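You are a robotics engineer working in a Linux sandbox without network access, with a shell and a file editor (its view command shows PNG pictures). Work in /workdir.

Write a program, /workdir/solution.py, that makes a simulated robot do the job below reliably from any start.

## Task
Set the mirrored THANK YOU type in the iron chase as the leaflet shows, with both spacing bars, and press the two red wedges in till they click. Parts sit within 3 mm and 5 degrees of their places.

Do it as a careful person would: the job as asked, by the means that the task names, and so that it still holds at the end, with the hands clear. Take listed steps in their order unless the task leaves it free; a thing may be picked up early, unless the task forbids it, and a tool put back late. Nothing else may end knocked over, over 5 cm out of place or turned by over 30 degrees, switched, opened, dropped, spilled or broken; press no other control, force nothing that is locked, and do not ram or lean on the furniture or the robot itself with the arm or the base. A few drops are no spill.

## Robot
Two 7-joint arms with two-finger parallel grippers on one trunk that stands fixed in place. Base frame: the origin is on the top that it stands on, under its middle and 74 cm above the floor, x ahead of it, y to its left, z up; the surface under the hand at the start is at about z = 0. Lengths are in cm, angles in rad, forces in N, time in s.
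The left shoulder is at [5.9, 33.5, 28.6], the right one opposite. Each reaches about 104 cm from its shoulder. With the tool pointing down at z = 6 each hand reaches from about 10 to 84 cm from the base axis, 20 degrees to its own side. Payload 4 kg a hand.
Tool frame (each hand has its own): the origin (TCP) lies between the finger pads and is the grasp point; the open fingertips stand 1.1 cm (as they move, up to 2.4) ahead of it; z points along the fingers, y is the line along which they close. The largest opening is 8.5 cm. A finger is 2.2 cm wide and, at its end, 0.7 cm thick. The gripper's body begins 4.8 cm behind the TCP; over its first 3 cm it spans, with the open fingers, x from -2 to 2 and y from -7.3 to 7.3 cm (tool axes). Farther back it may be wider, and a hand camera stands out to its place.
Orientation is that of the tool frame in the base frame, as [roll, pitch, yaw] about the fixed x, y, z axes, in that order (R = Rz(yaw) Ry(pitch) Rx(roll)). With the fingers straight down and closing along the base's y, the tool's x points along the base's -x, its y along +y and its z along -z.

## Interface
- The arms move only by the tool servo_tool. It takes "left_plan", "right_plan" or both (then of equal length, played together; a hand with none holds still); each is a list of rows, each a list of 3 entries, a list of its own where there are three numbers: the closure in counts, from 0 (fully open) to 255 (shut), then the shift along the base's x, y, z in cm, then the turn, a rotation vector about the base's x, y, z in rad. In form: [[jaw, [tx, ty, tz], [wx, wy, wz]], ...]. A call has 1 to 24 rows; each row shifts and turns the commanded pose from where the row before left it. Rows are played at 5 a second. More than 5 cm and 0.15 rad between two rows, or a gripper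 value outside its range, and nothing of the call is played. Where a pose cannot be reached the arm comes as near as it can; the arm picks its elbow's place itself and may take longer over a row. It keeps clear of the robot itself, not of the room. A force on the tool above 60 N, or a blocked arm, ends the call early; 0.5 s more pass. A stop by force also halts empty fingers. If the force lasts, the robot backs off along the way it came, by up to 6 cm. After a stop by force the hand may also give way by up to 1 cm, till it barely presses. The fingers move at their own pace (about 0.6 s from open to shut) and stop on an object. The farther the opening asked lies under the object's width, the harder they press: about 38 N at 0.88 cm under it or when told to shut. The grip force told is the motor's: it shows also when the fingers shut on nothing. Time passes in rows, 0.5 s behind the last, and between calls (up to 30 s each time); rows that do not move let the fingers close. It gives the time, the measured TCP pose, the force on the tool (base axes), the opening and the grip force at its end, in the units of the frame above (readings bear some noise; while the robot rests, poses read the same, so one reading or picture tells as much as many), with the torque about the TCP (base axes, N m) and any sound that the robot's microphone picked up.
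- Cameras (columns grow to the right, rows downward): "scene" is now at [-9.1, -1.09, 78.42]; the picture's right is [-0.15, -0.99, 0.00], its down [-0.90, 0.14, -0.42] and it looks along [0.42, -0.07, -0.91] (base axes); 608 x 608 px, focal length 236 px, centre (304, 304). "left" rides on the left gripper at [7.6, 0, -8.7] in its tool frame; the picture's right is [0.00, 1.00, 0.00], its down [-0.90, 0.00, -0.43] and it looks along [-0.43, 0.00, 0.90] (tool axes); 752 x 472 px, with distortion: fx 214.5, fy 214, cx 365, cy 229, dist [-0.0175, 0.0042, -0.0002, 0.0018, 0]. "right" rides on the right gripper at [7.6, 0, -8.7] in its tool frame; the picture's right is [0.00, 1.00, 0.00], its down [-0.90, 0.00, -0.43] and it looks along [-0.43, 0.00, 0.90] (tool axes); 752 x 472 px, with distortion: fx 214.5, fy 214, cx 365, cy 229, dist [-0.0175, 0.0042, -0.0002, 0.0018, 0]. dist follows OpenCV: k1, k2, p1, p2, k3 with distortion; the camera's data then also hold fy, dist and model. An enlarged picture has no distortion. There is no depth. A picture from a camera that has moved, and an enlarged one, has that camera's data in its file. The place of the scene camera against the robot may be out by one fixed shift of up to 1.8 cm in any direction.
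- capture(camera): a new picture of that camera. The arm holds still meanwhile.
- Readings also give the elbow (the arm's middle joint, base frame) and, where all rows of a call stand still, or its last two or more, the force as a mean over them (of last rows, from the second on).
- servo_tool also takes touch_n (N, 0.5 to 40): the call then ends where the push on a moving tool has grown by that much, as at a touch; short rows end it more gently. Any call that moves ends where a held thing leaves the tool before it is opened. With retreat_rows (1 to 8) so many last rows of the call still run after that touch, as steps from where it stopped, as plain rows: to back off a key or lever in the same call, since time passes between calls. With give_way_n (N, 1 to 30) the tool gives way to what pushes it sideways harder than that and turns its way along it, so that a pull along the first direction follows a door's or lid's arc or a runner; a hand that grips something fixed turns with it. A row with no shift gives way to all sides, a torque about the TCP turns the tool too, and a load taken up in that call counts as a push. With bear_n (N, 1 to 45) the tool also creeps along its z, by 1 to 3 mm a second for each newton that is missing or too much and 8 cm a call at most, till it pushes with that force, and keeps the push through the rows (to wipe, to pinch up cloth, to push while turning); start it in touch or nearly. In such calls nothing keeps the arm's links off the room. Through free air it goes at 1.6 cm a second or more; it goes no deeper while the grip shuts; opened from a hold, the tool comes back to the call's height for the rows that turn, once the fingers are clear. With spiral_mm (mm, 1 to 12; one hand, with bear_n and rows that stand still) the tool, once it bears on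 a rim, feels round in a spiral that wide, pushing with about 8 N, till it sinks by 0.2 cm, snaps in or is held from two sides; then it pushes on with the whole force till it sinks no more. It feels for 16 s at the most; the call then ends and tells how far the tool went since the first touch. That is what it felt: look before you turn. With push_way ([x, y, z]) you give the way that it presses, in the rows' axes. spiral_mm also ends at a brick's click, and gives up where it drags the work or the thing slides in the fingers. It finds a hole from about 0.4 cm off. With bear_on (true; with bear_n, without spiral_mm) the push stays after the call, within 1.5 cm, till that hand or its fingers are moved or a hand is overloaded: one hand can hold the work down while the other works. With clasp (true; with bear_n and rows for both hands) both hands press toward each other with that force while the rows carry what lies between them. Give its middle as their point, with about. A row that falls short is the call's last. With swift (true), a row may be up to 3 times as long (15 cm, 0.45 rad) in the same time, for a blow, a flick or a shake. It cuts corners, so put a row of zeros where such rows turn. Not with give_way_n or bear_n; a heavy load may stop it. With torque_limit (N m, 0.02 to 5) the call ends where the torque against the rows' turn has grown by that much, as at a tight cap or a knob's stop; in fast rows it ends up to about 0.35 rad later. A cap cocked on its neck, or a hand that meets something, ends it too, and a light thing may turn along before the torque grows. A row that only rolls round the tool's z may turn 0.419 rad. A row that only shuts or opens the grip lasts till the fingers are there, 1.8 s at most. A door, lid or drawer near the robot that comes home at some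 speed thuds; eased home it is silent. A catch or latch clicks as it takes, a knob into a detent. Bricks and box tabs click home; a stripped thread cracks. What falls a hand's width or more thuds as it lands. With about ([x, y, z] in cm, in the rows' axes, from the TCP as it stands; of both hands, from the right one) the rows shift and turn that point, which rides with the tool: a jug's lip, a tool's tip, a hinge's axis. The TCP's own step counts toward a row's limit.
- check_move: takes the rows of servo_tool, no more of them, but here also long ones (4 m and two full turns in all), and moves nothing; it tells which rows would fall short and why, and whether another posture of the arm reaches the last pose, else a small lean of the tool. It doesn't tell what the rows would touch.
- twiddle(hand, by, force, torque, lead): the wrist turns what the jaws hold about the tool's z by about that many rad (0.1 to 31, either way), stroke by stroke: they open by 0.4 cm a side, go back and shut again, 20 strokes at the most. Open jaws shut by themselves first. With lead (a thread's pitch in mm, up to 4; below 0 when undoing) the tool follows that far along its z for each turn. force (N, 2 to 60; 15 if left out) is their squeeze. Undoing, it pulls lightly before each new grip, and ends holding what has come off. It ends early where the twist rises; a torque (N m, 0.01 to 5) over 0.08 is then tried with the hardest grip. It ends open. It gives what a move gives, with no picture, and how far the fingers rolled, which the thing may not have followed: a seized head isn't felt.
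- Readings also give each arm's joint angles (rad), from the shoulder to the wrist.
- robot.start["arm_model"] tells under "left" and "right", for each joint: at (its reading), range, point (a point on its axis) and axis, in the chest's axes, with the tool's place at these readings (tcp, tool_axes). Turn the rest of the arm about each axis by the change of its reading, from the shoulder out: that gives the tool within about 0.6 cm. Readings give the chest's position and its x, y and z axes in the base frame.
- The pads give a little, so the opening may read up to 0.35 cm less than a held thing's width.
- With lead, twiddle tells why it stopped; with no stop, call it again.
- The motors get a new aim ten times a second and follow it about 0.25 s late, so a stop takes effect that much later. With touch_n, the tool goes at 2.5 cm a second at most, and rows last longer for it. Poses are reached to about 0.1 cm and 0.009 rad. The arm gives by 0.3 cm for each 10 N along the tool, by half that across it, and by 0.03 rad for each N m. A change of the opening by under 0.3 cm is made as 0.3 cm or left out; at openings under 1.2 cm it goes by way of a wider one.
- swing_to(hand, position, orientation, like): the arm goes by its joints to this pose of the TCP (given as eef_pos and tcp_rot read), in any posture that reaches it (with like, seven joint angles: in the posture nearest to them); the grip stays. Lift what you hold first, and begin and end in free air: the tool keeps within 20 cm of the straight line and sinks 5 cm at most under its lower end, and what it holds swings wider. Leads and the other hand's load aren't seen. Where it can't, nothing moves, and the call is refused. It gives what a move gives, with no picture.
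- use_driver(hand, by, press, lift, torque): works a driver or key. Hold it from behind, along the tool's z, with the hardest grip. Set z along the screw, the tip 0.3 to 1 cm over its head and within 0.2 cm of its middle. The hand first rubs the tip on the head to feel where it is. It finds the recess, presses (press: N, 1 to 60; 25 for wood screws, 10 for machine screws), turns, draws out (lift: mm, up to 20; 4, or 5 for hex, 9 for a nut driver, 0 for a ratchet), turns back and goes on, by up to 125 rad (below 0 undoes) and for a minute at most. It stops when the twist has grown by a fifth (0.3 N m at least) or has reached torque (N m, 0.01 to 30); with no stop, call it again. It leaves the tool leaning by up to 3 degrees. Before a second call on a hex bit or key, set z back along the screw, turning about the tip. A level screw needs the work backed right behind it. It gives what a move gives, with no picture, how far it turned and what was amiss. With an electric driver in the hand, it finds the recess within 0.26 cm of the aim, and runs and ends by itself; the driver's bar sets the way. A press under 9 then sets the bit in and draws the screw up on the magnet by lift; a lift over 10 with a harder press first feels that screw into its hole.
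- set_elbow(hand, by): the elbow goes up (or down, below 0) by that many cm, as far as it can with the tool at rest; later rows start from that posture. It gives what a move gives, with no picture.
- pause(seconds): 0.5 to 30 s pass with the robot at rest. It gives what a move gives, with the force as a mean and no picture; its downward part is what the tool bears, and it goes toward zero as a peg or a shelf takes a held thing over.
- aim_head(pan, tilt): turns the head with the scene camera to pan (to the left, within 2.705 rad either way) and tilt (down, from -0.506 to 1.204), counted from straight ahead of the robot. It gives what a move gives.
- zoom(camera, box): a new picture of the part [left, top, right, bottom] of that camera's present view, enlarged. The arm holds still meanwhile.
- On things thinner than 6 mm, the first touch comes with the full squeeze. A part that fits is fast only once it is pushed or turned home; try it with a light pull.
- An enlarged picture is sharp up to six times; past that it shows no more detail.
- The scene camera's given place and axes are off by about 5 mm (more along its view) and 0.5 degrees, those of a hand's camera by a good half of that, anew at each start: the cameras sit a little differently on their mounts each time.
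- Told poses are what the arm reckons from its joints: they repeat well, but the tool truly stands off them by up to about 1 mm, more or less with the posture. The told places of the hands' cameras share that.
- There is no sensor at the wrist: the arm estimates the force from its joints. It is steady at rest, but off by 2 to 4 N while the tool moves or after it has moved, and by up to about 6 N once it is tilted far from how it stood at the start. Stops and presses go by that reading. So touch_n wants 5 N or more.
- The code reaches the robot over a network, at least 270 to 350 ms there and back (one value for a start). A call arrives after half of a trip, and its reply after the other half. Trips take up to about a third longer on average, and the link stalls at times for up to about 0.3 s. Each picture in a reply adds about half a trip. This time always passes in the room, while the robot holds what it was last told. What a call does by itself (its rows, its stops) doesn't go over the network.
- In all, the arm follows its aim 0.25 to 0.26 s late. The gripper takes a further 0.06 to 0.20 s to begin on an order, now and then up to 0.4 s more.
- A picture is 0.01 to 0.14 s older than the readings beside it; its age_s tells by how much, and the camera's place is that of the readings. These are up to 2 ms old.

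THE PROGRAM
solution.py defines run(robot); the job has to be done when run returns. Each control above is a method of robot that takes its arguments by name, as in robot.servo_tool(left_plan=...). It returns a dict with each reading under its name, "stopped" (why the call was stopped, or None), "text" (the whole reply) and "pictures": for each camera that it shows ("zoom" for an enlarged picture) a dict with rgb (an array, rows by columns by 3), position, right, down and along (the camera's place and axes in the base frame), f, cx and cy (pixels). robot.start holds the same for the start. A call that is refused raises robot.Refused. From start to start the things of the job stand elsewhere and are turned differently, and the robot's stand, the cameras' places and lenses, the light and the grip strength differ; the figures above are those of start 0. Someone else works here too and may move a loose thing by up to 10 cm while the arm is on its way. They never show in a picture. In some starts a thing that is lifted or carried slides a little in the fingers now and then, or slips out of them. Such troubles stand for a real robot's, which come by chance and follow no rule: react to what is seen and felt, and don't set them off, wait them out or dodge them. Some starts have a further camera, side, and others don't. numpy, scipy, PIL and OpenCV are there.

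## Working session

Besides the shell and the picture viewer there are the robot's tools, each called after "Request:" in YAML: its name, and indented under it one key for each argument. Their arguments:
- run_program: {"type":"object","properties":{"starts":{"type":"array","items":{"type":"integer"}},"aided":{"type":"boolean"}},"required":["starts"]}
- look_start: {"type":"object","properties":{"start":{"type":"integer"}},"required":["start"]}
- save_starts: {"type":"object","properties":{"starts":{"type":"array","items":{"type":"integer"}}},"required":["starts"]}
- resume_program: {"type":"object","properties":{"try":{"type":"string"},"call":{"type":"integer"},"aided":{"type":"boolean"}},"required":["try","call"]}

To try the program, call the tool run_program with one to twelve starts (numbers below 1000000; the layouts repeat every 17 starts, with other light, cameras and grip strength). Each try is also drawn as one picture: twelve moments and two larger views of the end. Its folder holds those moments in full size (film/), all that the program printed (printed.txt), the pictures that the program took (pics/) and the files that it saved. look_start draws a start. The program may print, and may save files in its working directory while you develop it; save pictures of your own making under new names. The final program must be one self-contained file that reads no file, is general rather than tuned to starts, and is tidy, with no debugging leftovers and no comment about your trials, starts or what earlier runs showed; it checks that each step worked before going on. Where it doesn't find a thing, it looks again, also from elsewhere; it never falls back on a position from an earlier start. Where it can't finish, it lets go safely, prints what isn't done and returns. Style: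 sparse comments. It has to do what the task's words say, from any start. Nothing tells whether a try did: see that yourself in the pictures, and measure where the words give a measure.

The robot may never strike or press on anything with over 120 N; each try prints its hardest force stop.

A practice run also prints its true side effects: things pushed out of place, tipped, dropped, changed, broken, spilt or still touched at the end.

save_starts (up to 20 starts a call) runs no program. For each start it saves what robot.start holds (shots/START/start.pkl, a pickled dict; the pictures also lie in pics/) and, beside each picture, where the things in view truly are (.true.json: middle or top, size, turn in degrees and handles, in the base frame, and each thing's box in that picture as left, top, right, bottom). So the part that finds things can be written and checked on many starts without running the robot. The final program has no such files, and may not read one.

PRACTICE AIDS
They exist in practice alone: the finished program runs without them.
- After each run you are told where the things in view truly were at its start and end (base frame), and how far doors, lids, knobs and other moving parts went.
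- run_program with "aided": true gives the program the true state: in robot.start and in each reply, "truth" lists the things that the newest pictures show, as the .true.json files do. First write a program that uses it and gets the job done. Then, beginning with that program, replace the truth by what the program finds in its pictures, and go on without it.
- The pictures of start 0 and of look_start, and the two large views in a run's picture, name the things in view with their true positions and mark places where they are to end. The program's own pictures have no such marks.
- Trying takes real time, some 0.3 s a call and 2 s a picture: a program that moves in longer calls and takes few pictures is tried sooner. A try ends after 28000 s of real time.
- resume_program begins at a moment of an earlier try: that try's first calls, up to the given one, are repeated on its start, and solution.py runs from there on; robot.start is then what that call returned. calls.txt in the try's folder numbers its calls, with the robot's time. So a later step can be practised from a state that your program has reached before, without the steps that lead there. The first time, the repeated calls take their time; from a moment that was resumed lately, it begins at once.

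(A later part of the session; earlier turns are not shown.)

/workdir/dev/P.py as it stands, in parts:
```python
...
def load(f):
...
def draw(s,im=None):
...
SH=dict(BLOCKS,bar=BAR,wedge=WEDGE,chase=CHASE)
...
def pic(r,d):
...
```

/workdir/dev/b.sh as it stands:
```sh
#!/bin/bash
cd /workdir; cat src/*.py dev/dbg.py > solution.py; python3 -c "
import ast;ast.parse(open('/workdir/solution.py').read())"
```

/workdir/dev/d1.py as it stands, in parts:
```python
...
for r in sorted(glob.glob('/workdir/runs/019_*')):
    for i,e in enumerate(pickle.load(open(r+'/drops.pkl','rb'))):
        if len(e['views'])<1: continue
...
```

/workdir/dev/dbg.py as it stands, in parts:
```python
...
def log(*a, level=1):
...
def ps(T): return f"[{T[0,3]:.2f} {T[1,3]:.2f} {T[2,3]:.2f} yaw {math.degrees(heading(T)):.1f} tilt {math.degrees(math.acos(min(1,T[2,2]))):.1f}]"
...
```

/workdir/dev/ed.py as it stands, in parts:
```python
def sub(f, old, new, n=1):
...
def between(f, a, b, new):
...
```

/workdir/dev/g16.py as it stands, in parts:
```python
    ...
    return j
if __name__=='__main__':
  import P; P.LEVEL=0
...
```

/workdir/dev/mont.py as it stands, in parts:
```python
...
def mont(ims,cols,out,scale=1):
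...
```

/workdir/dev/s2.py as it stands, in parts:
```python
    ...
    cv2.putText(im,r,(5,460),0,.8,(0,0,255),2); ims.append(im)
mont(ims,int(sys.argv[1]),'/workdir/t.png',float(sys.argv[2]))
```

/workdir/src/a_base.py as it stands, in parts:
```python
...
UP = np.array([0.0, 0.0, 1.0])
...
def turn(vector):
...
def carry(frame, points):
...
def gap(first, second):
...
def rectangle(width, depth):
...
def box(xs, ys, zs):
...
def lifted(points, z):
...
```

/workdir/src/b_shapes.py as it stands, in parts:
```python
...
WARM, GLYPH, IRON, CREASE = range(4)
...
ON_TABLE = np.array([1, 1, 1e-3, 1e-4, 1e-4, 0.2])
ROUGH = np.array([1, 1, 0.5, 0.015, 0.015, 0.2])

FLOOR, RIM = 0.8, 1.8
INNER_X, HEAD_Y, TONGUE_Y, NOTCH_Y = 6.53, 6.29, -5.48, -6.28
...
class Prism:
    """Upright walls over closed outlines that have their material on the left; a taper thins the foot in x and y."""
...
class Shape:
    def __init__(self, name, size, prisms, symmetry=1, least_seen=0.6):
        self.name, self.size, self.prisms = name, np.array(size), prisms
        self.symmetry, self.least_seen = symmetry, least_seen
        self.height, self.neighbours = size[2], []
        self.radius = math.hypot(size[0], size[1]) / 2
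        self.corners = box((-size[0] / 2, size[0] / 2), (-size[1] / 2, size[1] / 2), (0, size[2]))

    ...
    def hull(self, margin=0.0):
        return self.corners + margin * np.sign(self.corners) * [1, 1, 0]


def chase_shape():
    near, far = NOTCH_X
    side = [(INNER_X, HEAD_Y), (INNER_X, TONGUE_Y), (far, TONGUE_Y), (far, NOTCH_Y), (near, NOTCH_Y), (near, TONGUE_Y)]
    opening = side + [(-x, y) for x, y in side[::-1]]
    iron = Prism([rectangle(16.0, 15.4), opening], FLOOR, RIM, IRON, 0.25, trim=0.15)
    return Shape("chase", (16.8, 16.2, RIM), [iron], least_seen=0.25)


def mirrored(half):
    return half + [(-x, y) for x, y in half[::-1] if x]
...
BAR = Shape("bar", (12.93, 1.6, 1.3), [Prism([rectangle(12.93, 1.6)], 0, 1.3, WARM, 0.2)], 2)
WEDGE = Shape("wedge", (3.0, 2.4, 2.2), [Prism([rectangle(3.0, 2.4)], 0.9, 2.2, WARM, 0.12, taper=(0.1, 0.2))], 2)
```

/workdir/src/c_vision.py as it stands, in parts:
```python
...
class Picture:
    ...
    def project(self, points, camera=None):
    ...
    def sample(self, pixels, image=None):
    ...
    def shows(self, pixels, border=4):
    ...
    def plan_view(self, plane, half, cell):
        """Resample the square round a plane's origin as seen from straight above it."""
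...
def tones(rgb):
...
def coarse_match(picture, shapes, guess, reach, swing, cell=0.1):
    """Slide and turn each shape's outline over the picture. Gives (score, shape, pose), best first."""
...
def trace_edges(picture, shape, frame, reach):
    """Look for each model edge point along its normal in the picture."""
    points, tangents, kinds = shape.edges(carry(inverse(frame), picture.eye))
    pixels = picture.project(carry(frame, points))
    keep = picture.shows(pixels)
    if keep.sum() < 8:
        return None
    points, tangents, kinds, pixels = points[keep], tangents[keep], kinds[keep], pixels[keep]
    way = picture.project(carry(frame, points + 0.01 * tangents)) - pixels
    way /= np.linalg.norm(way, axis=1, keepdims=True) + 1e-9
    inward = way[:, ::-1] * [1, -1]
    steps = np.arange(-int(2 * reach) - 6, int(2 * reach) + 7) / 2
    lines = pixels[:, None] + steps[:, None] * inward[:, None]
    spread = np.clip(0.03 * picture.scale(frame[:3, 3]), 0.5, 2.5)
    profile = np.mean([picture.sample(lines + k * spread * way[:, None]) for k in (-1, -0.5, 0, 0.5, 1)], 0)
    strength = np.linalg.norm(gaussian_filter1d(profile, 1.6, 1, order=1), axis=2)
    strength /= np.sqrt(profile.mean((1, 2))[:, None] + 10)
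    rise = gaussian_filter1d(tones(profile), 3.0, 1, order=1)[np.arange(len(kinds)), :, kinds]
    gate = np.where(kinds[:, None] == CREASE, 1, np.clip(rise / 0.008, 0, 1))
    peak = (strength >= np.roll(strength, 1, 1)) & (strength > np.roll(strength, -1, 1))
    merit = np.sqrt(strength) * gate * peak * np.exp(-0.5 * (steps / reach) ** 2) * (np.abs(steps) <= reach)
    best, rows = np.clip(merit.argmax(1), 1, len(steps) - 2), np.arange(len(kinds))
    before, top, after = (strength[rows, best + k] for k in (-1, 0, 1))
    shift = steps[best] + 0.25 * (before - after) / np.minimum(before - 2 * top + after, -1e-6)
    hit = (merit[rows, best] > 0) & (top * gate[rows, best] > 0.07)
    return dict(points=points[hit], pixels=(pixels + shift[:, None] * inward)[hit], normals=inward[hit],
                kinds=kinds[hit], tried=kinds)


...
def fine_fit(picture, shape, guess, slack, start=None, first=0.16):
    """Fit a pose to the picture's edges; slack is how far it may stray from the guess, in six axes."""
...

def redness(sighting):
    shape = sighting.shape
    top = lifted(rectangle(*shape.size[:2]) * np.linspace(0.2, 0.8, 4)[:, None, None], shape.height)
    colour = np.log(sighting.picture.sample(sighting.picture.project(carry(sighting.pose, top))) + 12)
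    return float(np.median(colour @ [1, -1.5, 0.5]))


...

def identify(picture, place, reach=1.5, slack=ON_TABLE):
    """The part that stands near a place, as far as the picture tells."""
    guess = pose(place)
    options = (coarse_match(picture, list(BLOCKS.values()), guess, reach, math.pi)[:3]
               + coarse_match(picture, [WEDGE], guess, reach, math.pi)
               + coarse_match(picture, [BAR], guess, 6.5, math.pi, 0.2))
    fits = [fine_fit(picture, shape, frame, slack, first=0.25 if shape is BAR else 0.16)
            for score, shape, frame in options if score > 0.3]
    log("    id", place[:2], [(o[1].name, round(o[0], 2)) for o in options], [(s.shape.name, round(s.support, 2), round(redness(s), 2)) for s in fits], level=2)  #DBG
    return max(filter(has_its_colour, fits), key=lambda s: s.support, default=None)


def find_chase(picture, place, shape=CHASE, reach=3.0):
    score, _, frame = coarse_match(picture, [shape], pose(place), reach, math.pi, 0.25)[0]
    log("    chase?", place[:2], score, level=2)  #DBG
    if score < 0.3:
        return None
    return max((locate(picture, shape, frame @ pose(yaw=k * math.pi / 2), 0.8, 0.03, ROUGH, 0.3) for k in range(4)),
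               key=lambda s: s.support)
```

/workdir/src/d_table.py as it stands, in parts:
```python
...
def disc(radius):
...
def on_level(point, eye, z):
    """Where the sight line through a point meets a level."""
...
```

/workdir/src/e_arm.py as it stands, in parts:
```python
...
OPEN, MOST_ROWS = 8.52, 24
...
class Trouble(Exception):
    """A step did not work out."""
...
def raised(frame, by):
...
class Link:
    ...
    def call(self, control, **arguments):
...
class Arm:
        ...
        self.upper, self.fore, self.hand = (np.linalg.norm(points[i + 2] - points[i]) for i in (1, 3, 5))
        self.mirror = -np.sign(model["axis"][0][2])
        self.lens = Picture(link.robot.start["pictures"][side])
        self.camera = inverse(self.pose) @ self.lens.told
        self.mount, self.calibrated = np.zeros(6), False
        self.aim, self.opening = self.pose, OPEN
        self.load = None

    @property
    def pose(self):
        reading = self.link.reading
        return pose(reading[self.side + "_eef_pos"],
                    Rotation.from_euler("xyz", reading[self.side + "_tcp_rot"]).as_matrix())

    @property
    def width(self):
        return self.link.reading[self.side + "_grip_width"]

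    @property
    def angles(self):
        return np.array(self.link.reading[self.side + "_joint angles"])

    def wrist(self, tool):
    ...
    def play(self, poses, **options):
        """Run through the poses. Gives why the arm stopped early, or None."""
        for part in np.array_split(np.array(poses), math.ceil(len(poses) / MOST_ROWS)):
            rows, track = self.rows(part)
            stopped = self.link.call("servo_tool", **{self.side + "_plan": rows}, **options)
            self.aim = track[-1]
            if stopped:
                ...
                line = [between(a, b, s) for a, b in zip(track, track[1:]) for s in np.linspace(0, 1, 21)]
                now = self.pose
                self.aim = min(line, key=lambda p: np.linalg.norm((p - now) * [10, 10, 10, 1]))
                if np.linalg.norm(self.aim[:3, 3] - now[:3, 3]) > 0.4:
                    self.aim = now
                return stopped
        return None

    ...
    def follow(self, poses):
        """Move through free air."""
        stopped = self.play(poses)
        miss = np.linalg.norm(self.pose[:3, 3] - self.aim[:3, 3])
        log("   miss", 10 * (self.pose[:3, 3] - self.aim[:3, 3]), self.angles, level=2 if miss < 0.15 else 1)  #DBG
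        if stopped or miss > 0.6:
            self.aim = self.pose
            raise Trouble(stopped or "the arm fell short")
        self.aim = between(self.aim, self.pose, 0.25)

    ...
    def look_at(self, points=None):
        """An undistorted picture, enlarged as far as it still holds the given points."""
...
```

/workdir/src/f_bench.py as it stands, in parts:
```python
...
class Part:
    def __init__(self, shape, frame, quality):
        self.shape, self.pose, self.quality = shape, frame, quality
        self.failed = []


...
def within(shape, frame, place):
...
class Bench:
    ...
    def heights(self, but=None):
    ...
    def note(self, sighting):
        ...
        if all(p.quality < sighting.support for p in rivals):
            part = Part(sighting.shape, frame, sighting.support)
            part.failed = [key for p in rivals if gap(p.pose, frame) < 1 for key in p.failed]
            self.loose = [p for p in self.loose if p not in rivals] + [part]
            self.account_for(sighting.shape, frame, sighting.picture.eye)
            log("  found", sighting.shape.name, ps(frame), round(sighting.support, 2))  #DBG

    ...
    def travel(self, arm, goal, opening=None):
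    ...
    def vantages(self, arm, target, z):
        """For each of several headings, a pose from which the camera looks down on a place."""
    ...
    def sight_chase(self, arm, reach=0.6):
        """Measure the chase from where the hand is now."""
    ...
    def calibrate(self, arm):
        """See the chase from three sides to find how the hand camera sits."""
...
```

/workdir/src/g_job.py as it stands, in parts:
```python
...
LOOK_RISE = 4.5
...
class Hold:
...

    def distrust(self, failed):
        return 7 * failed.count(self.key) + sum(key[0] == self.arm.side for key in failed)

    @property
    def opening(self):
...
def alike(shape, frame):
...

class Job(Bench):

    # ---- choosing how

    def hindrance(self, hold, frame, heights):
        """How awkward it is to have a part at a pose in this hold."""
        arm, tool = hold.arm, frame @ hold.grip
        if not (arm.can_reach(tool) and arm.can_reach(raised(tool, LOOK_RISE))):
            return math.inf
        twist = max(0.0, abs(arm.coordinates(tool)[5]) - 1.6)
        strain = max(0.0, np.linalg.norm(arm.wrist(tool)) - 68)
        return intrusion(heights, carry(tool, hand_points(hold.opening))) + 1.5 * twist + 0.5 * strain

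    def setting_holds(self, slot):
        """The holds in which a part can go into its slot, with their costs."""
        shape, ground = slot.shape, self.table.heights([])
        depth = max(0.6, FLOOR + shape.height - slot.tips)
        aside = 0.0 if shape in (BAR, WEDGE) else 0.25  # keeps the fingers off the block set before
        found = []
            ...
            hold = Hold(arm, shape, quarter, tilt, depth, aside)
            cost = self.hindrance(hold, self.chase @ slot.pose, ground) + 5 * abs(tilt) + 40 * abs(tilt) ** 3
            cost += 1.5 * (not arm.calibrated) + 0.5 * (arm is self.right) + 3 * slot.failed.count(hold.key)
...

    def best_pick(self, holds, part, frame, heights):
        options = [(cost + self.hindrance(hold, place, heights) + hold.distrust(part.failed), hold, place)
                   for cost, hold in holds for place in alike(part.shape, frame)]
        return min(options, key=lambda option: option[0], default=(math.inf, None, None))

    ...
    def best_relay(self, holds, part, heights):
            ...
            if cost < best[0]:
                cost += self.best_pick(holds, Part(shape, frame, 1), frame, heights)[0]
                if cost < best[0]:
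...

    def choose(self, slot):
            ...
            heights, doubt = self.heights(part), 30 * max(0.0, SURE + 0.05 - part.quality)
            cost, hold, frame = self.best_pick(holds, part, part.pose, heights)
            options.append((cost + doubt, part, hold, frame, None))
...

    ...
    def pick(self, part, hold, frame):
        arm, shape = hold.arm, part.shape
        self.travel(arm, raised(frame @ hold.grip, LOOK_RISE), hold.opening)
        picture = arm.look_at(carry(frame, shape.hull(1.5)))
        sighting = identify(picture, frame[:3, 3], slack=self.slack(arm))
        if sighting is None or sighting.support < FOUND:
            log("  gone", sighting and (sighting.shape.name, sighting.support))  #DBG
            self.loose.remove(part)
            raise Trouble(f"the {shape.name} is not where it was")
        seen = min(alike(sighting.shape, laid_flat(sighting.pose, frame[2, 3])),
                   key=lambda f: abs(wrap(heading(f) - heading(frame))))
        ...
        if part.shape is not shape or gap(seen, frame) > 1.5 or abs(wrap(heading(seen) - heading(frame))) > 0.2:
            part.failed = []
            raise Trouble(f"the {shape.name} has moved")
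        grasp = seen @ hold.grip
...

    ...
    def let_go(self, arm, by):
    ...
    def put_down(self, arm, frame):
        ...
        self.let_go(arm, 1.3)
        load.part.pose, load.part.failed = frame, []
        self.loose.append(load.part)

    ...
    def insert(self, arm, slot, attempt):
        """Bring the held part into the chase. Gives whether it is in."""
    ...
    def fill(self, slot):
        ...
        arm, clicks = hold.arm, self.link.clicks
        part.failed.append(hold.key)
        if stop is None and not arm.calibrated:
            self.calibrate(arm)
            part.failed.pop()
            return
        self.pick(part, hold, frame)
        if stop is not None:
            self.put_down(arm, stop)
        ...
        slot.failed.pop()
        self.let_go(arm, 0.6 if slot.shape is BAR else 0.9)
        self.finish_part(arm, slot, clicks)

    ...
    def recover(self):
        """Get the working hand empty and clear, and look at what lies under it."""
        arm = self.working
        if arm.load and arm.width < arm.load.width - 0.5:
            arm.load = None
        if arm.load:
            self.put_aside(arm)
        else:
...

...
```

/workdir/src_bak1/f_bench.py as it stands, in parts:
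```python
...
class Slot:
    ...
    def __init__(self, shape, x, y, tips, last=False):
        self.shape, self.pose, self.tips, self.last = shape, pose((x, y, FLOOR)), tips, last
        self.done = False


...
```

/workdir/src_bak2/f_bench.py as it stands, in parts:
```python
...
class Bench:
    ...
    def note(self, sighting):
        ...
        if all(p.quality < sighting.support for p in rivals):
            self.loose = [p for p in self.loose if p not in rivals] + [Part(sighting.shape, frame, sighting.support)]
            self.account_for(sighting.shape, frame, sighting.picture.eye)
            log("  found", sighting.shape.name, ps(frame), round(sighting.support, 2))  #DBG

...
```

```bash
cd /workdir; rm -rf src_bak3; cp -r src src_bak3; cd dev; cat ed.py; cat > p1.py <<'E'
from ed import *
sub('e_arm', '''        stopped = self.play(poses)
        miss = np.linalg.norm(self.pose[:3, 3] - self.aim[:3, 3])
        log("   miss", 10 * (self.pose[:3, 3] - self.aim[:3, 3]), self.angles, level=2 if miss < 0.15 else 1)  #DBG
        if stopped or miss > 0.6:
''', '''        stopped = self.play(poses)
        if not stopped and self.miss > 0.1:
            self.link.call("pause", seconds=0.5)  # a stretched arm is slow to settle
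        log("   miss", 10 * (self.pose[:3, 3] - self.aim[:3, 3]), self.angles, level=2 if self.miss < 0.15 else 1)  #DBG
        if stopped or self.miss > 0.6:
''')
sub('e_arm', '''    @property
    def width(self):
''', '''    @property
    def miss(self):
        return np.linalg.norm(self.pose[:3, 3] - self.aim[:3, 3])

    @property
    def width(self):
''')
sub('e_arm', '''                now = self.pose
                self.aim = min(line, key=lambda p: np.linalg.norm((p - now) * [10, 10, 10, 1]))
                if np.linalg.norm(self.aim[:3, 3] - now[:3, 3]) > 0.4:
''', '''                now = self.pose
                self.aim = min(line, key=lambda p: np.linalg.norm((p - now) * [10, 10, 10, 1]))
                if self.miss > 0.4:
''')
sub('c_vision', '''    return dict(points=points[hit], pixels=(pixels + shift[:, None] * inward)[hit], normals=inward[hit],
                kinds=kinds[hit], tried=kinds)
''', '''    washed_out = profile[..., :2].min((1, 2)) > 235
    return dict(points=points[hit], pixels=(pixels + shift[:, None] * inward)[hit], normals=inward[hit],
                kinds=kinds[hit], tried=kinds[hit | ~washed_out])
''')
sub('f_bench', '''        self.shape, self.pose, self.quality = shape, frame, quality
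        self.failed = []
''', '''        self.shape, self.pose, self.quality = shape, frame, quality
''')
sub('f_bench', '''            part = Part(sighting.shape, frame, sighting.support)
            part.failed = [key for p in rivals if gap(p.pose, frame) < 1 for key in p.failed]
            self.loose = [p for p in self.loose if p not in rivals] + [part]
''', '''            self.loose = [p for p in self.loose if p not in rivals] + [Part(sighting.shape, frame, sighting.support)]
''')
sub('g_job', '''    def distrust(self, failed):
        return 7 * failed.count(self.key) + sum(key[0] == self.arm.side for key in failed)

''', '')
sub('g_job', '''class Job(Bench):

    # ---- choosing how

''', '''class Job(Bench):
    def __init__(self, robot):
        super().__init__(robot)
        self.misses = []

    # ---- choosing how

    def distrust(self, hold, frame):
        """What speaks against a hold, from the tries that failed at that place."""
        keys = [key for place, key in self.misses if gap(place, frame) < 1.5]
        return sum((key[0] == hold.key[0]) + (key[:2] == hold.key[:2]) + 6 * (key == hold.key) for key in keys)

''')
sub('g_job', '''    def best_pick(self, holds, part, frame, heights):
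        options = [(cost + self.hindrance(hold, place, heights) + hold.distrust(part.failed), hold, place)
                   for cost, hold in holds for place in alike(part.shape, frame)]
''', '''    def best_pick(self, holds, frame, heights):
        options = [(cost + self.hindrance(hold, place, heights) + self.distrust(hold, place), hold, place)
                   for cost, hold in holds for place in alike(hold.shape, frame)]
''')
sub('g_job', "hold.distrust(part.failed)\n            if cost < math.inf:", "self.distrust(hold, part.pose)\n            if cost < math.inf:")
sub('g_job', "self.best_pick(holds, Part(shape, frame, 1), frame, heights)", "self.best_pick(holds, frame, heights)")
sub('g_job', "self.best_pick(holds, part, part.pose, heights)", "self.best_pick(holds, part.pose, heights)")
sub('g_job', '''        self.travel(arm, raised(frame @ hold.grip, LOOK_RISE), hold.opening)
        picture = arm.look_at(carry(frame, shape.hull(1.5)))
''', '''        self.misses.append((frame, hold.key))
        self.travel(arm, raised(frame @ hold.grip, LOOK_RISE), hold.opening)
        picture = arm.look_at(carry(frame, shape.hull(1.5)))
''')
sub('g_job', '''            part.failed = []
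''', '''            self.misses.pop()
''')
sub('g_job', '''        self.loose.remove(part)
        arm.load, hold.part = hold, part
''', '''        self.misses.pop()
        self.loose.remove(part)
        arm.load, hold.part = hold, part
''')
sub('g_job', '''        load.part.pose, load.part.failed = frame, []
''', '''        load.part.pose = frame
''')
sub('g_job', '''        part.failed.append(hold.key)
        if stop is None and not arm.calibrated:
            self.calibrate(arm)
            part.failed.pop()
            return
''', '''        if stop is None and not arm.calibrated:
            slot.failed.append(hold.key)
            self.calibrate(arm)
            slot.failed.pop()
            return
''')
sub('g_job', '''        arm = self.working
        for _, view in self.vantages(arm, self.chase[:3, 3], 10.0)[:1]:
            self.travel(arm, view, OPEN)
        picture = self.sight_chase(arm).picture
''', '''        views = {arm: self.vantages(arm, self.chase[:3, 3], 10.0) for arm in self.arms if arm.calibrated}
        arm = max(views, key=lambda a: len(views[a]) + 2 * (a is self.working))
        for _, view in views[arm][:1]:
            self.travel(arm, view, OPEN)
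        picture = self.sight_chase(arm).picture
''')
E
python3 p1.py; grep -n "failed" ../src/*.py; ./b.sh
```

```text
def sub(f, old, new, n=1):
    f='/workdir/src/'+f
    s=open(f).read()
    assert s.count(old)>=1, (f, old)
    assert n!=1 or s.count(old)==1, (f, old, s.count(old))
    open(f,'w').write(s.replace(old,new))
def between(f, a, b, new):
    f='/workdir/src/'+f
    s=open(f).read()
    assert s.count(a)==1,(a,s.count(a))
    i=s.index(a); j=s.index(b,i) if b else len(s)
    open(f,'w').write(s[:i]+new+s[j:])
../src/f_bench.py:13:        self.failed = []
../src/f_bench.py:21:        self.done, self.failed = False, []
../src/f_bench.py:79:            part.failed = [key for p in rivals if gap(p.pose, frame) < 1 for key in p.failed]
../src/g_job.py:25:    def distrust(self, failed):
../src/g_job.py:26:        return 7 * failed.count(self.key) + sum(key[0] == self.arm.side for key in failed)
../src/g_job.py:64:            cost += 1.5 * (not arm.calibrated) + 0.5 * (arm is self.right) + 3 * slot.failed.count(hold.key)
../src/g_job.py:70:        options = [(cost + self.hindrance(hold, place, heights) + hold.distrust(part.failed), hold, place)
../src/g_job.py:90:            cost = self.hindrance(hold, part.pose, heights) + 4 * abs(tilt) + hold.distrust(part.failed)
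../src/g_job.py:140:            part.failed = []
../src/g_job.py:189:        load.part.pose, load.part.failed = frame, []
../src/g_job.py:337:        part.failed.append(hold.key)
../src/g_job.py:340:            part.failed.pop()
../src/g_job.py:346:        slot.failed.append(hold.key)
../src/g_job.py:349:        slot.failed.pop()Traceback (most recent call last):
  File "/workdir/dev/p1.py", line 2, in <module>
    sub('e_arm', '''        stopped = self.play(poses)
    ~~~^^^^^^^^^^^^^^^^^^^^^^^^^^^^^^^^^^^^^^^^^^^^^^^
            miss = np.linalg.norm(self.pose[:3, 3] - self.aim[:3, 3])
            ^^^^^^^^^^^^^^^^^^^^^^^^^^^^^^^^^^^^^^^^^^^^^^^^^^^^^^^^^
    ...<6 lines>...
            if stopped or self.miss > 0.6:
            ^^^^^^^^^^^^^^^^^^^^^^^^^^^^^^
    ''')
    ^^^^
  File "/workdir/dev/ed.py", line 3, in sub
    s=open(f).read()
      ~~~~^^^
FileNotFoundError: [Errno 2] No such file or directory: '/workdir/src/e_arm'
```

```bash
cd /workdir/dev; sed -i "s|f='/workdir/src/'+f|f='/workdir/src/'+f+('' if f.endswith('.py') else '.py')|" ed.py; python3 p1.py; cat > p2.py <<'E'
from ed import *
sub('f_bench', "        self.done, self.failed = False, []\n", "        self.done = False\n")
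sub('g_job', '''            cost += 1.5 * (not arm.calibrated) + 0.5 * (arm is self.right) + 3 * slot.failed.count(hold.key)
''', '''            cost += 1.5 * (not arm.calibrated) + 0.5 * (arm is self.right) + 0.5 * self.distrust(hold, place)
''')
sub('g_job', '''            cost = self.hindrance(hold, self.chase @ slot.pose, ground) + 5''', '''            cost = self.hindrance(hold, place, ground) + 5''')
sub('g_job', "        shape, ground = slot.shape, self.table.heights([])\n", "        shape, place, ground = slot.shape, self.chase @ slot.pose, self.table.heights([])\n")
between('g_job', "        if stop is None and not arm.calibrated:", "        self.let_go(arm, 0.6 if", '''        if stop is None and not arm.calibrated:
            with self.trying(hold, self.chase @ slot.pose):
                return self.calibrate(arm)
        with self.trying(hold, frame):
            self.pick(part, hold, frame)
        if stop is not None:
            return self.put_down(arm, stop)
        with self.trying(hold, self.chase @ slot.pose):
            if not any(self.insert(arm, slot, attempt) for attempt in range(3)):
                raise Trouble(f"the {slot.shape.name} does not go in")
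''')
sub('g_job', "        self.misses.append((frame, hold.key))\n", "")
sub('g_job', "            self.misses.pop()\n            raise", "            raise")
sub('g_job', "        self.misses.pop()\n        self.loose.remove(part)\n", "        self.loose.remove(part)\n")
sub('g_job', '''    def distrust(self, hold, frame):
''', '''    @contextlib.contextmanager
    def trying(self, hold, frame):
        """Remember a hold that fails at a place."""
        self.misses.append((frame, hold.key))
        yield
        self.misses.pop()

    def distrust(self, hold, frame):
''')
sub('g_job', '''        """What speaks against a hold, from the tries that failed at that place."""
''', '')
E
python3 p2.py; grep -n "failed" ../src/*.py; ./b.sh; sed -n '/def fill/,/def search/p' ../src/g_job.py
```

```text
    def fill(self, slot):
        if not any(p.shape is slot.shape for p in self.loose):
            self.search(slot.shape)
        part, hold, frame, stop = self.choose(slot)
        arm, clicks = hold.arm, self.link.clicks
        if stop is None and not arm.calibrated:
            with self.trying(hold, self.chase @ slot.pose):
                return self.calibrate(arm)
        with self.trying(hold, frame):
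            self.pick(part, hold, frame)
        if stop is not None:
            return self.put_down(arm, stop)
        with self.trying(hold, self.chase @ slot.pose):
            if not any(self.insert(arm, slot, attempt) for attempt in range(3)):
                raise Trouble(f"the {slot.shape.name} does not go in")
        self.let_go(arm, 0.6 if slot.shape is BAR else 0.9)
        self.finish_part(arm, slot, clicks)

    # ---- when a step fails

    def search(self, shape):
```

```bash
cd /workdir/dev; cat > f1.py <<'E'
from P import *
ASKEW = np.array([1, 1, 1.0, 0.3, 0.3, 0.3])
LEANS = [np.zeros(3)] + [lean * np.array([math.cos(a), math.sin(a), 0]) for lean, count in ((0.35, 6), (0.7, 12))
                         for a in np.arange(count) * math.tau / count]

def find_fallen(picture, shape, place):
    reach, cell = (6.5, 0.2) if shape is BAR else (2.0, 0.12)
    top = pose(place * [1, 1, 0] + UP * (shape.height + 0.9))
    options = [coarse_match(picture, [shape], top @ pose(axes=turn(lean)) @ pose(-UP * shape.height), reach, math.pi, cell)[0]
               for lean in LEANS]
    fits = [fine_fit(picture, shape, frame, ASKEW, first=0.25) for score, _, frame in sorted(options, key=lambda o: -o[0])[:6]]
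    fits = [fine_fit(picture, shape, s.pose, ASKEW) for s in fits]
    return max(fits, key=lambda s: s.support), max(o[0] for o in options)

def wood_spots(picture, near):
    plane = pose(near * [1, 1, 0] + UP * 2.5)
    view, pixels = picture.plan_view(plane, 40, 0.25)
    warm = (tones(view)[..., WARM] > 0.12) & picture.shows(pixels)
    response = cv2.GaussianBlur(warm.astype(np.float32), (0, 0), 4)
    tops = (response >= cv2.dilate(response, disc(4))) & (response > 0.15)
    return [carry(plane, [(c - 40) * .25, (r - 40) * .25, 0]) for r, c in zip(*np.nonzero(tops))]

CASES = [(1,2),(1,4),(8,0),(1,6),(15,6),(13,6),(3,3),(3,4),(13,7),(15,3),(8,5),(3,6)]
def case(s, i, k=0):
    r = f'/workdir/runs/019_start{s}'
    e = pickle.load(open(r + '/drops.pkl', 'rb'))[i]
    return e, pic(r, e['views'][k])
if __name__ == '__main__':
    ims = []
    for s, i in CASES:
        e, p = case(s, i); t0 = time.time()
        spots = wood_spots(p, e['target'])
        res = [find_fallen(p, SH[e['name']], sp) for sp in spots]
        b = max(res, key=lambda r: r[0].support)[0]
        print(s, i, e['name'], ps(b.pose), [(round(r[0].support, 2), round(r[1], 2)) for r in res], round(time.time() - t0, 1))
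        im = draw(b); cv2.putText(im, f"{s}/{i} {e['name']} {b.support:.2f}", (5, 30), 0, 1, (255, 255, 0), 2)
        for sp in spots: cv2.circle(im, tuple(np.int32(p.project(sp))), 5, (0, 0, 255), 2)
        c = np.int32(p.project(b.pose[:3, 3])); x, y = np.clip(c - [190, 160], 0, [752 - 380, 472 - 320])
        im2 = im[y:y + 320, x:x + 380].copy(); cv2.putText(im2, f"{s}/{i} {e['name']} {b.support:.2f}", (5, 22), 0, .7, (255, 255, 0), 2); ims.append(im2)
    mont(ims, 4, '/workdir/t.png')
E
python3 f1.py
```

```text
1 2 H [32.28 9.29 0.82 yaw 88.8 tilt 7.3] [(0.42, 0.36), (0.62, 0.54), (0.75, 0.59), (0.41, 0.27), (0.51, 0.38), (0.57, 0.43)] 4.4
1 4 A [37.60 -3.23 2.85 yaw -27.5 tilt 40.7] [(0.41, 0.34), (0.4, 0.22), (0.37, 0.25), (0.38, 0.21), (0.42, 0.22)] 4.6
8 0 K [34.65 54.36 1.02 yaw -126.5 tilt 2.7] [(0.47, 0.38), (0.57, 0.42)] 1.9
1 6 wedge [38.06 -8.39 2.05 yaw -26.4 tilt 2.6] [(0.85, 0.67), (0.98, 0.72), (0.39, 0.35), (0.53, 0.39), (0.5, 0.24), (0.75, 0.64)] 3.2
15 6 O [36.99 3.65 1.83 yaw 77.7 tilt 0.2] [(0.42, 0.41), (0.74, 0.59), (0.98, 0.69), (0.5, 0.44), (0.35, 0.18)] 3.4
13 6 bar [26.12 3.75 0.53 yaw 13.1 tilt 20.3] [(0.41, 0.39), (0.37, 0.38), (0.45, 0.33), (0.94, 0.78), (0.94, 0.76)] 6.4
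3 3 N [39.66 54.95 1.46 yaw -53.1 tilt 40.8] [(0.76, 0.43), (0.3, 0.26), (0.88, 0.55), (0.48, 0.34)] 2.5
3 4 star [21.96 59.14 0.29 yaw -0.1 tilt 20.5] [(0.58, 0.54), (0.98, 0.6), (0.39, 0.25), (0.53, 0.46)] 3.2
13 7 T [29.15 8.36 1.54 yaw -113.8 tilt 25.4] [(0.87, 0.64), (0.54, 0.48), (0.68, 0.55), (0.36, 0.33)] 3.4
15 3 A [19.30 -8.49 0.48 yaw -166.0 tilt 18.7] [(0.47, 0.46), (0.37, 0.34), (0.97, 0.71), (0.37, 0.2)] 3.7
8 5 bar [36.16 36.58 0.98 yaw 84.6 tilt 3.4] [(0.52, 0.4), (0.77, 0.36), (0.62, 0.78), (0.69, 0.76), (0.7, 0.78), (0.58, 0.42), (0.63, 0.77)] 11.3
3 6 O [32.39 53.03 0.60 yaw 47.4 tilt 0.9] [(0.39, 0.37), (0.64, 0.52), (0.86, 0.67), (0.57, 0.43), (0.43, 0.41)] 2.6
```

View /workdir/t.png

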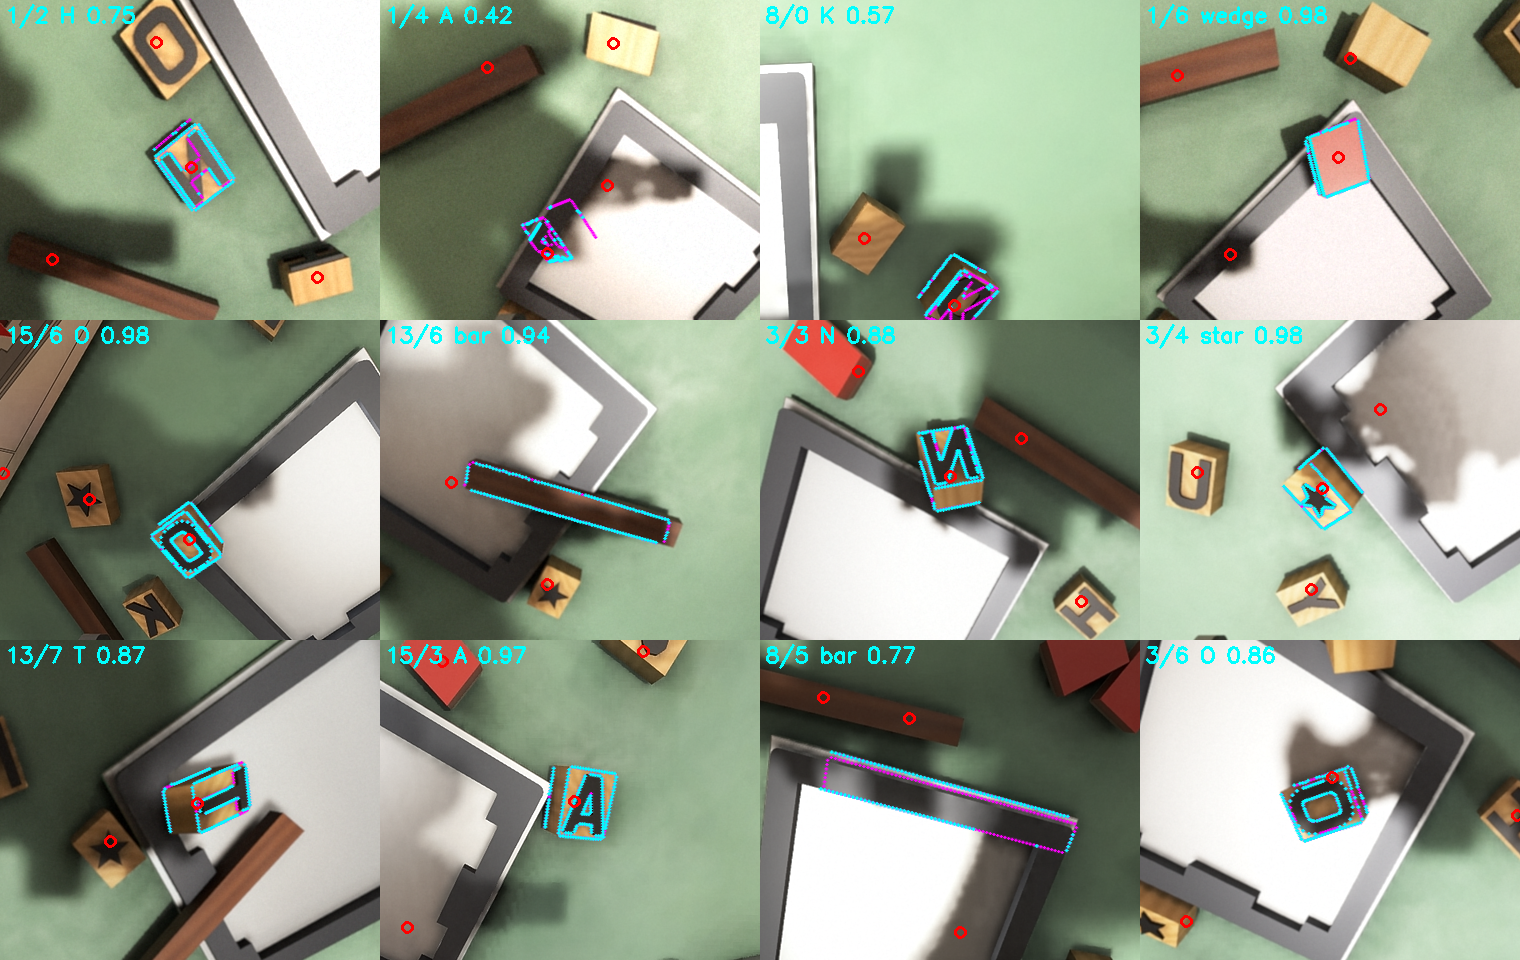

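```bash
cd /workdir/dev; cat > p3.py <<'E'
from ed import *
sub('b_shapes', '''ROUGH = np.array([1, 1, 0.5, 0.015, 0.015, 0.2])
''', '''ROUGH = np.array([1, 1, 0.5, 0.015, 0.015, 0.2])
ASKEW = np.array([1, 1, 1, 0.3, 0.3, 0.3])
''')
sub('b_shapes', '''        self.height, self.neighbours = size[2], []
''', '''        self.height, self.neighbours, self.upright = size[2], [], self
''')
sub('b_shapes', '''        return self.corners + margin * np.sign(self.corners) * [1, 1, 0]
''', '''        return self.corners + margin * np.sign(self.corners) * [1, 1, 0]

    def tumbled(self):
        """The plain boxes that this part shows when it lies on a side or on its face. Rolls about x bring it up."""
        width, depth, height = *self.size[:2], self.prisms[0].high
        sizes = [(width, height, depth), (depth, height, width), (depth, width, self.height)]
        boxes = [Shape(self.name, size, [Prism([rectangle(*size[:2])], 0, size[2], WARM, 0.16)], 2)
                 for size in (sizes if width < 4 else sizes[:1])]
        for plain in boxes:
            plain.upright = self
        return boxes
''')
between('c_vision', 'def redness(sighting):', 'def identify(', '''def colours(sighting, points):
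    return sighting.picture.sample(sighting.picture.project(carry(sighting.pose, points))[None])[0]


def has_its_colour(sighting):
    shape = sighting.shape
    grid = np.linspace(-0.4, 0.4, 7)
    top = colours(sighting, box(grid, grid, (1,)) * shape.size)
    redness = np.median(np.log(top + 12) @ [1, -1.5, 0.5])
    low, high = {BAR: (0.08, 0.55), WEDGE: (0.12, 9)}.get(shape.upright, (-9, 0.5))
    return low < redness < high and (shape is shape.upright or np.percentile(tones(top)[:, WARM], 10) > 0.08)


''')
sub('c_vision', ''', round(s.support, 2), round(redness(s), 2)) for s in fits]''', ''', round(s.support, 2)) for s in fits]''')
sub('c_vision', '''def find_chase(picture''', '''def warm_spots(picture, place, reach):
    """Where there is something of wood or red near a place."""
    plane, half = pose([*place[:2], 2.5]), int(reach / 0.25)
    view, pixels = picture.plan_view(plane, half, 0.25)
    warm = cv2.GaussianBlur(np.float32((tones(view)[..., WARM] > 0.12) & picture.shows(pixels)), (0, 0), 4)
    tops = (warm >= cv2.dilate(warm, np.ones((13, 13), np.uint8))) & (warm > 0.15)
    return carry(plane, lifted(np.argwhere(tops)[:, ::-1] - half, 0) * 0.25)


def find_fallen(picture, shape, place):
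    """A part near a place that may lean, stand on something or lie on its side."""
    reach, cell = (6.5, 0.2) if shape is BAR else (2.0, 0.12)
    leans = [pose(axes=turn(angle * np.array([math.cos(way), math.sin(way), 0])))
             for angle, count in ((0, 1), (0.35, 6), (0.7, 12)) for way in np.arange(count) * math.tau / count]
    guesses = [pose([*place[:2], shape.height + 0.9]) @ lean @ pose(-UP * shape.height) for lean in leans]
    options = sorted((coarse_match(picture, [shape], g, reach, math.pi, cell)[0] for g in guesses), key=lambda o: -o[0])
    fits = [fine_fit(picture, shape, fine_fit(picture, shape, frame, ASKEW, first=0.25).pose, ASKEW)
            for score, _, frame in options[:8] if score > 0.3]
    for plain, level in itertools.product(shape.tumbled(), (0, FLOOR)):
        guess = pose([*on_level(place, picture.eye, level + plain.height)[:2], level])
        fits.append(fine_fit(picture, plain, coarse_match(picture, [plain], guess, reach, math.pi, cell)[0][2], ON_TABLE))
    log("    fallen", place[:2], [(s.shape.size.tolist() if s.shape is not shape else ps(s.pose), round(s.support, 2)) for s in sorted(fits, key=lambda s: -s.support)[:3]], level=2)  #DBG
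    return max(filter(has_its_colour, fits), key=lambda s: s.support, default=None)


def find_chase(picture''')
E
python3 p3.py; cat > f2.py <<'E'
from P import *
LEVEL=0
import P; P.LEVEL=0
CASES = [(1,2),(1,4),(8,0),(1,6),(15,6),(13,6),(3,3),(3,4),(13,7),(15,3),(8,5),(3,6)]
def case(s, i, k=0):
    r = f'/workdir/runs/019_start{s}'
    e = pickle.load(open(r + '/drops.pkl', 'rb'))[i]
    return e, (pic(r, e['views'][k]) if k < len(e['views']) else None)
ims = []
for s, i in CASES:
  for k in range(3):
    e, p = case(s, i, k); t0 = time.time()
    if p is None: continue
    spots = [sp for sp in warm_spots(p, e['target'], 10) if not any(within(SH[n], f, sp) for n, f in e['loose'])]
    res = [r for r in (find_fallen(p, SH[e['name']], sp) for sp in spots) if r]
    if not res: print(s,i,k,'none'); continue
    b = max(res, key=lambda r: r.support)
    print(s, i, k, e['name'], b.shape.size, ps(b.pose), 'z',b.pose[:3,2], [round(r.support, 2) for r in res], round(time.time() - t0, 1))
    if k==0:
        im = draw(b); c = np.int32(p.project(b.pose[:3, 3])); x, y = np.clip(c - [190, 130], 0, [752 - 380, 472 - 260])
        im2 = im[y:y + 260, x:x + 380].copy(); cv2.putText(im2, f"{s}/{i} {e['name']} {b.support:.2f}", (5, 22), 0, .7, (255, 255, 0), 2); ims.append(im2)
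mont(ims, 4, '/workdir/t.png')
E
python3 f2.py
```

```text
1 2 0 H [3.4  2.   2.61] [22.63 7.40 0.00 yaw 68.1 tilt 0.0] z [0. 0. 1.] [0.86, 0.74] 1.7
1 2 1 H [3.4  2.   2.61] [22.67 7.43 0.00 yaw 68.2 tilt 0.0] z [-0.  0.  1.] [0.83, 0.15] 1.4
1 2 2 H [3.4  2.61 2.25] [36.67 7.14 -0.00 yaw -89.6 tilt 0.0] z [-0. -0.  1.] [0.63] 0.9
1 4 0 A [2.81 2.   3.4 ] [40.21 -13.34 0.80 yaw 19.5 tilt 0.0] z [0. 0. 1.] [0.63, 0.46, 0.35] 2.8
1 4 1 A [3.4  2.   2.81] [39.94 -13.42 -0.00 yaw 19.1 tilt 0.0] z [-0. -0.  1.] [0.75, 0.44] 1.9
1 4 2 A [3.4  2.   2.81] [39.94 -13.45 0.00 yaw 19.3 tilt 0.0] z [0. 0. 1.] [0.73, 0.53, 0.34, 0.31] 5.1
8 0 0 K [3.4  2.46 2.25] [30.63 49.52 -0.00 yaw -39.8 tilt 0.0] z [-0. -0.  1.] [0.99] 1.1
8 0 1 K [3.4  2.46 2.25] [30.59 49.53 0.00 yaw -39.5 tilt 0.0] z [0. 0. 1.] [0.96] 1.0
8 0 2 K [3.4  2.46 2.25] [30.66 49.51 -0.00 yaw -39.2 tilt 0.0] z [-0. -0.  1.] [0.77, 0.71] 2.1
1 6 0 wedge [3.  2.4 2.2] [38.06 -8.39 2.05 yaw -26.4 tilt 2.6] z [ 0.04 -0.02  1.  ] [0.98] 1.8
1 6 1 wedge [3.  2.4 2.2] [38.08 -8.40 1.92 yaw -26.3 tilt 1.0] z [ 0.02 -0.01  1.  ] [0.82] 1.4
1 6 2 wedge [3.  2.4 2.2] [37.16 -9.22 1.51 yaw -33.7 tilt 45.3] z [0.52 0.48 0.7 ] [0.91, 0.46] 3.3
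15 6 0 O [2.63 3.4  2.25] [36.99 3.65 1.83 yaw 77.7 tilt 0.2] z [-0.  0.  1.] [0.98, 0.36] 1.9
15 6 1 O [2.63 3.4  2.25] [36.98 3.65 1.80 yaw 77.6 tilt 0.4] z [-0.    0.01  1.  ] [0.31, 0.95] 1.9
15 6 2 O [2.63 3.4  2.25] [36.97 3.60 1.85 yaw 77.6 tilt 0.2] z [-0.  0.  1.] [0.31, 0.42, 0.97] 1.9
13 6 0 bar [12.93  1.6   1.3 ] [26.12 3.75 0.53 yaw 13.1 tilt 20.3] z [ 0.04 -0.34  0.94] [0.94, 0.94] 3.7
13 6 1 bar [12.93  1.6   1.3 ] [25.97 2.92 1.73 yaw 13.8 tilt 0.2] z [-0.  0.  1.] [0.97, 0.87] 2.7
13 6 2 bar [12.93  1.6   1.3 ] [25.78 2.89 1.65 yaw 13.7 tilt 1.0] z [-0.02 -0.    1.  ] [0.92, 0.92, 0.93] 3.9
3 3 0 N [2.69 3.4  2.25] [39.66 54.95 1.46 yaw -53.1 tilt 40.8] z [0.63 0.17 0.76] [0.88, 0.32] 2.0
3 3 1 N [2.69 3.4  2.25] [39.66 54.92 1.36 yaw -52.6 tilt 40.9] z [0.63 0.18 0.76] [0.22, 0.91] 1.8
3 3 2 N [2.69 3.4  2.25] [39.66 54.95 1.46 yaw -52.9 tilt 40.9] z [0.63 0.18 0.76] [0.27, 0.83] 1.9
3 4 0 star [2.5  3.4  2.25] [21.96 59.14 0.29 yaw -0.1 tilt 20.5] z [-0.35 -0.01  0.94] [0.98, 0.23] 1.7
3 4 1 star [2.5  3.4  2.25] [22.08 59.14 0.54 yaw 0.2 tilt 21.5] z [-0.37 -0.    0.93] [0.98] 1.7
3 4 2 star [2.5  3.4  2.25] [22.07 59.15 0.54 yaw 0.1 tilt 21.4] z [-0.36 -0.01  0.93] [0.99] 1.0
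13 7 0 T [2.36 3.4  2.25] [29.15 8.36 1.54 yaw -113.8 tilt 25.4] z [ 0.4  -0.16  0.9 ] [0.87, 0.61, 0.42] 2.8
13 7 1 T [3.4  2.36 2.25] [24.36 9.39 -0.00 yaw 90.8 tilt 0.0] z [-0. -0.  1.] [0.49, 0.68] 1.9
13 7 2 T [2.36 3.4  2.25] [29.16 8.37 1.56 yaw -113.8 tilt 25.2] z [ 0.39 -0.16  0.91] [0.94, 0.6] 2.0
15 3 0 A [2.81 3.4  2.25] [19.30 -8.49 0.48 yaw -166.0 tilt 18.7] z [-0.31 -0.08  0.95] [0.8, 0.97] 3.6
15 3 1 A [2.81 3.4  2.25] [19.31 -8.45 0.46 yaw -166.2 tilt 18.9] z [-0.31 -0.08  0.95] [0.98, 0.3] 2.9
15 3 2 A [2.81 3.4  2.25] [19.28 -8.50 0.50 yaw -166.1 tilt 18.8] z [-0.31 -0.08  0.95] [0.88, 0.96, 0.16] 3.9
8 5 0 bar [12.93  1.3   1.6 ] [39.87 43.25 0.00 yaw 86.8 tilt 0.0] z [-0. -0.  1.] [1.0, 1.0, 1.0, 0.63] 11.6
8 5 1 bar [12.93  1.3   1.6 ] [39.88 43.26 0.00 yaw 86.9 tilt 0.0] z [0. 0. 1.] [0.55, 0.92, 0.94, 1.0, 0.95] 10.1
8 5 2 bar [12.93  1.6   1.3 ] [40.28 42.49 -2.19 yaw 85.0 tilt 13.2] z [0.07 0.22 0.97] [0.57, 0.8, 0.74] 8.5
3 6 0 O [2.63 3.4  2.25] [32.39 53.03 0.60 yaw 47.4 tilt 0.9] z [-0.01  0.01  1.  ] [0.86, 0.57, 0.43] 2.7
3 6 1 O [2.63 3.4  2.25] [32.43 53.03 0.82 yaw 47.8 tilt 0.2] z [0. 0. 1.] [0.89, 0.0] 2.6
3 6 2 O [2.63 3.4  2.25] [32.50 53.01 0.80 yaw 47.5 tilt 0.4] z [-0.01 -0.    1.  ] [0.99, 0.34] 1.8
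```

```bash
cd /workdir/dev; cat > f3.py <<'E'
from P import *
import P; P.LEVEL=0
def case(s, i, k=0):
    r = f'/workdir/runs/019_start{s}'
    e = pickle.load(open(r + '/drops.pkl', 'rb'))[i]
    return e, (pic(r, e['views'][k]) if k < len(e['views']) else None)
ims=[]
for s,i,T,b in ((1,2,pose((22.67,7.43,0),yaw=math.radians(68.2)),1),(1,4,pose((39.94,-13.43,0),yaw=math.radians(19.2)),1)):
  for k in range(3):
    e,p=case(s,i,k); f=fine_fit(p,SH[e['name']].tumbled()[b],T,ON_TABLE)
    im=draw(f); c = np.int32(p.project(T[:3, 3]+[0,0,1.5])); x, y = np.clip(c - [110, 100], 0, [752 - 220, 472 - 200])
    im2=cv2.resize(im[y:y+200,x:x+220],None,fx=2,fy=2); cv2.putText(im2, f"{s}/{i} {f.support:.2f}", (5, 22), 0, .7, (255, 255, 0), 2); ims.append(im2)
mont(ims,3,'/workdir/t.png')
E
python3 f3.py
```

```text
(no output)
```

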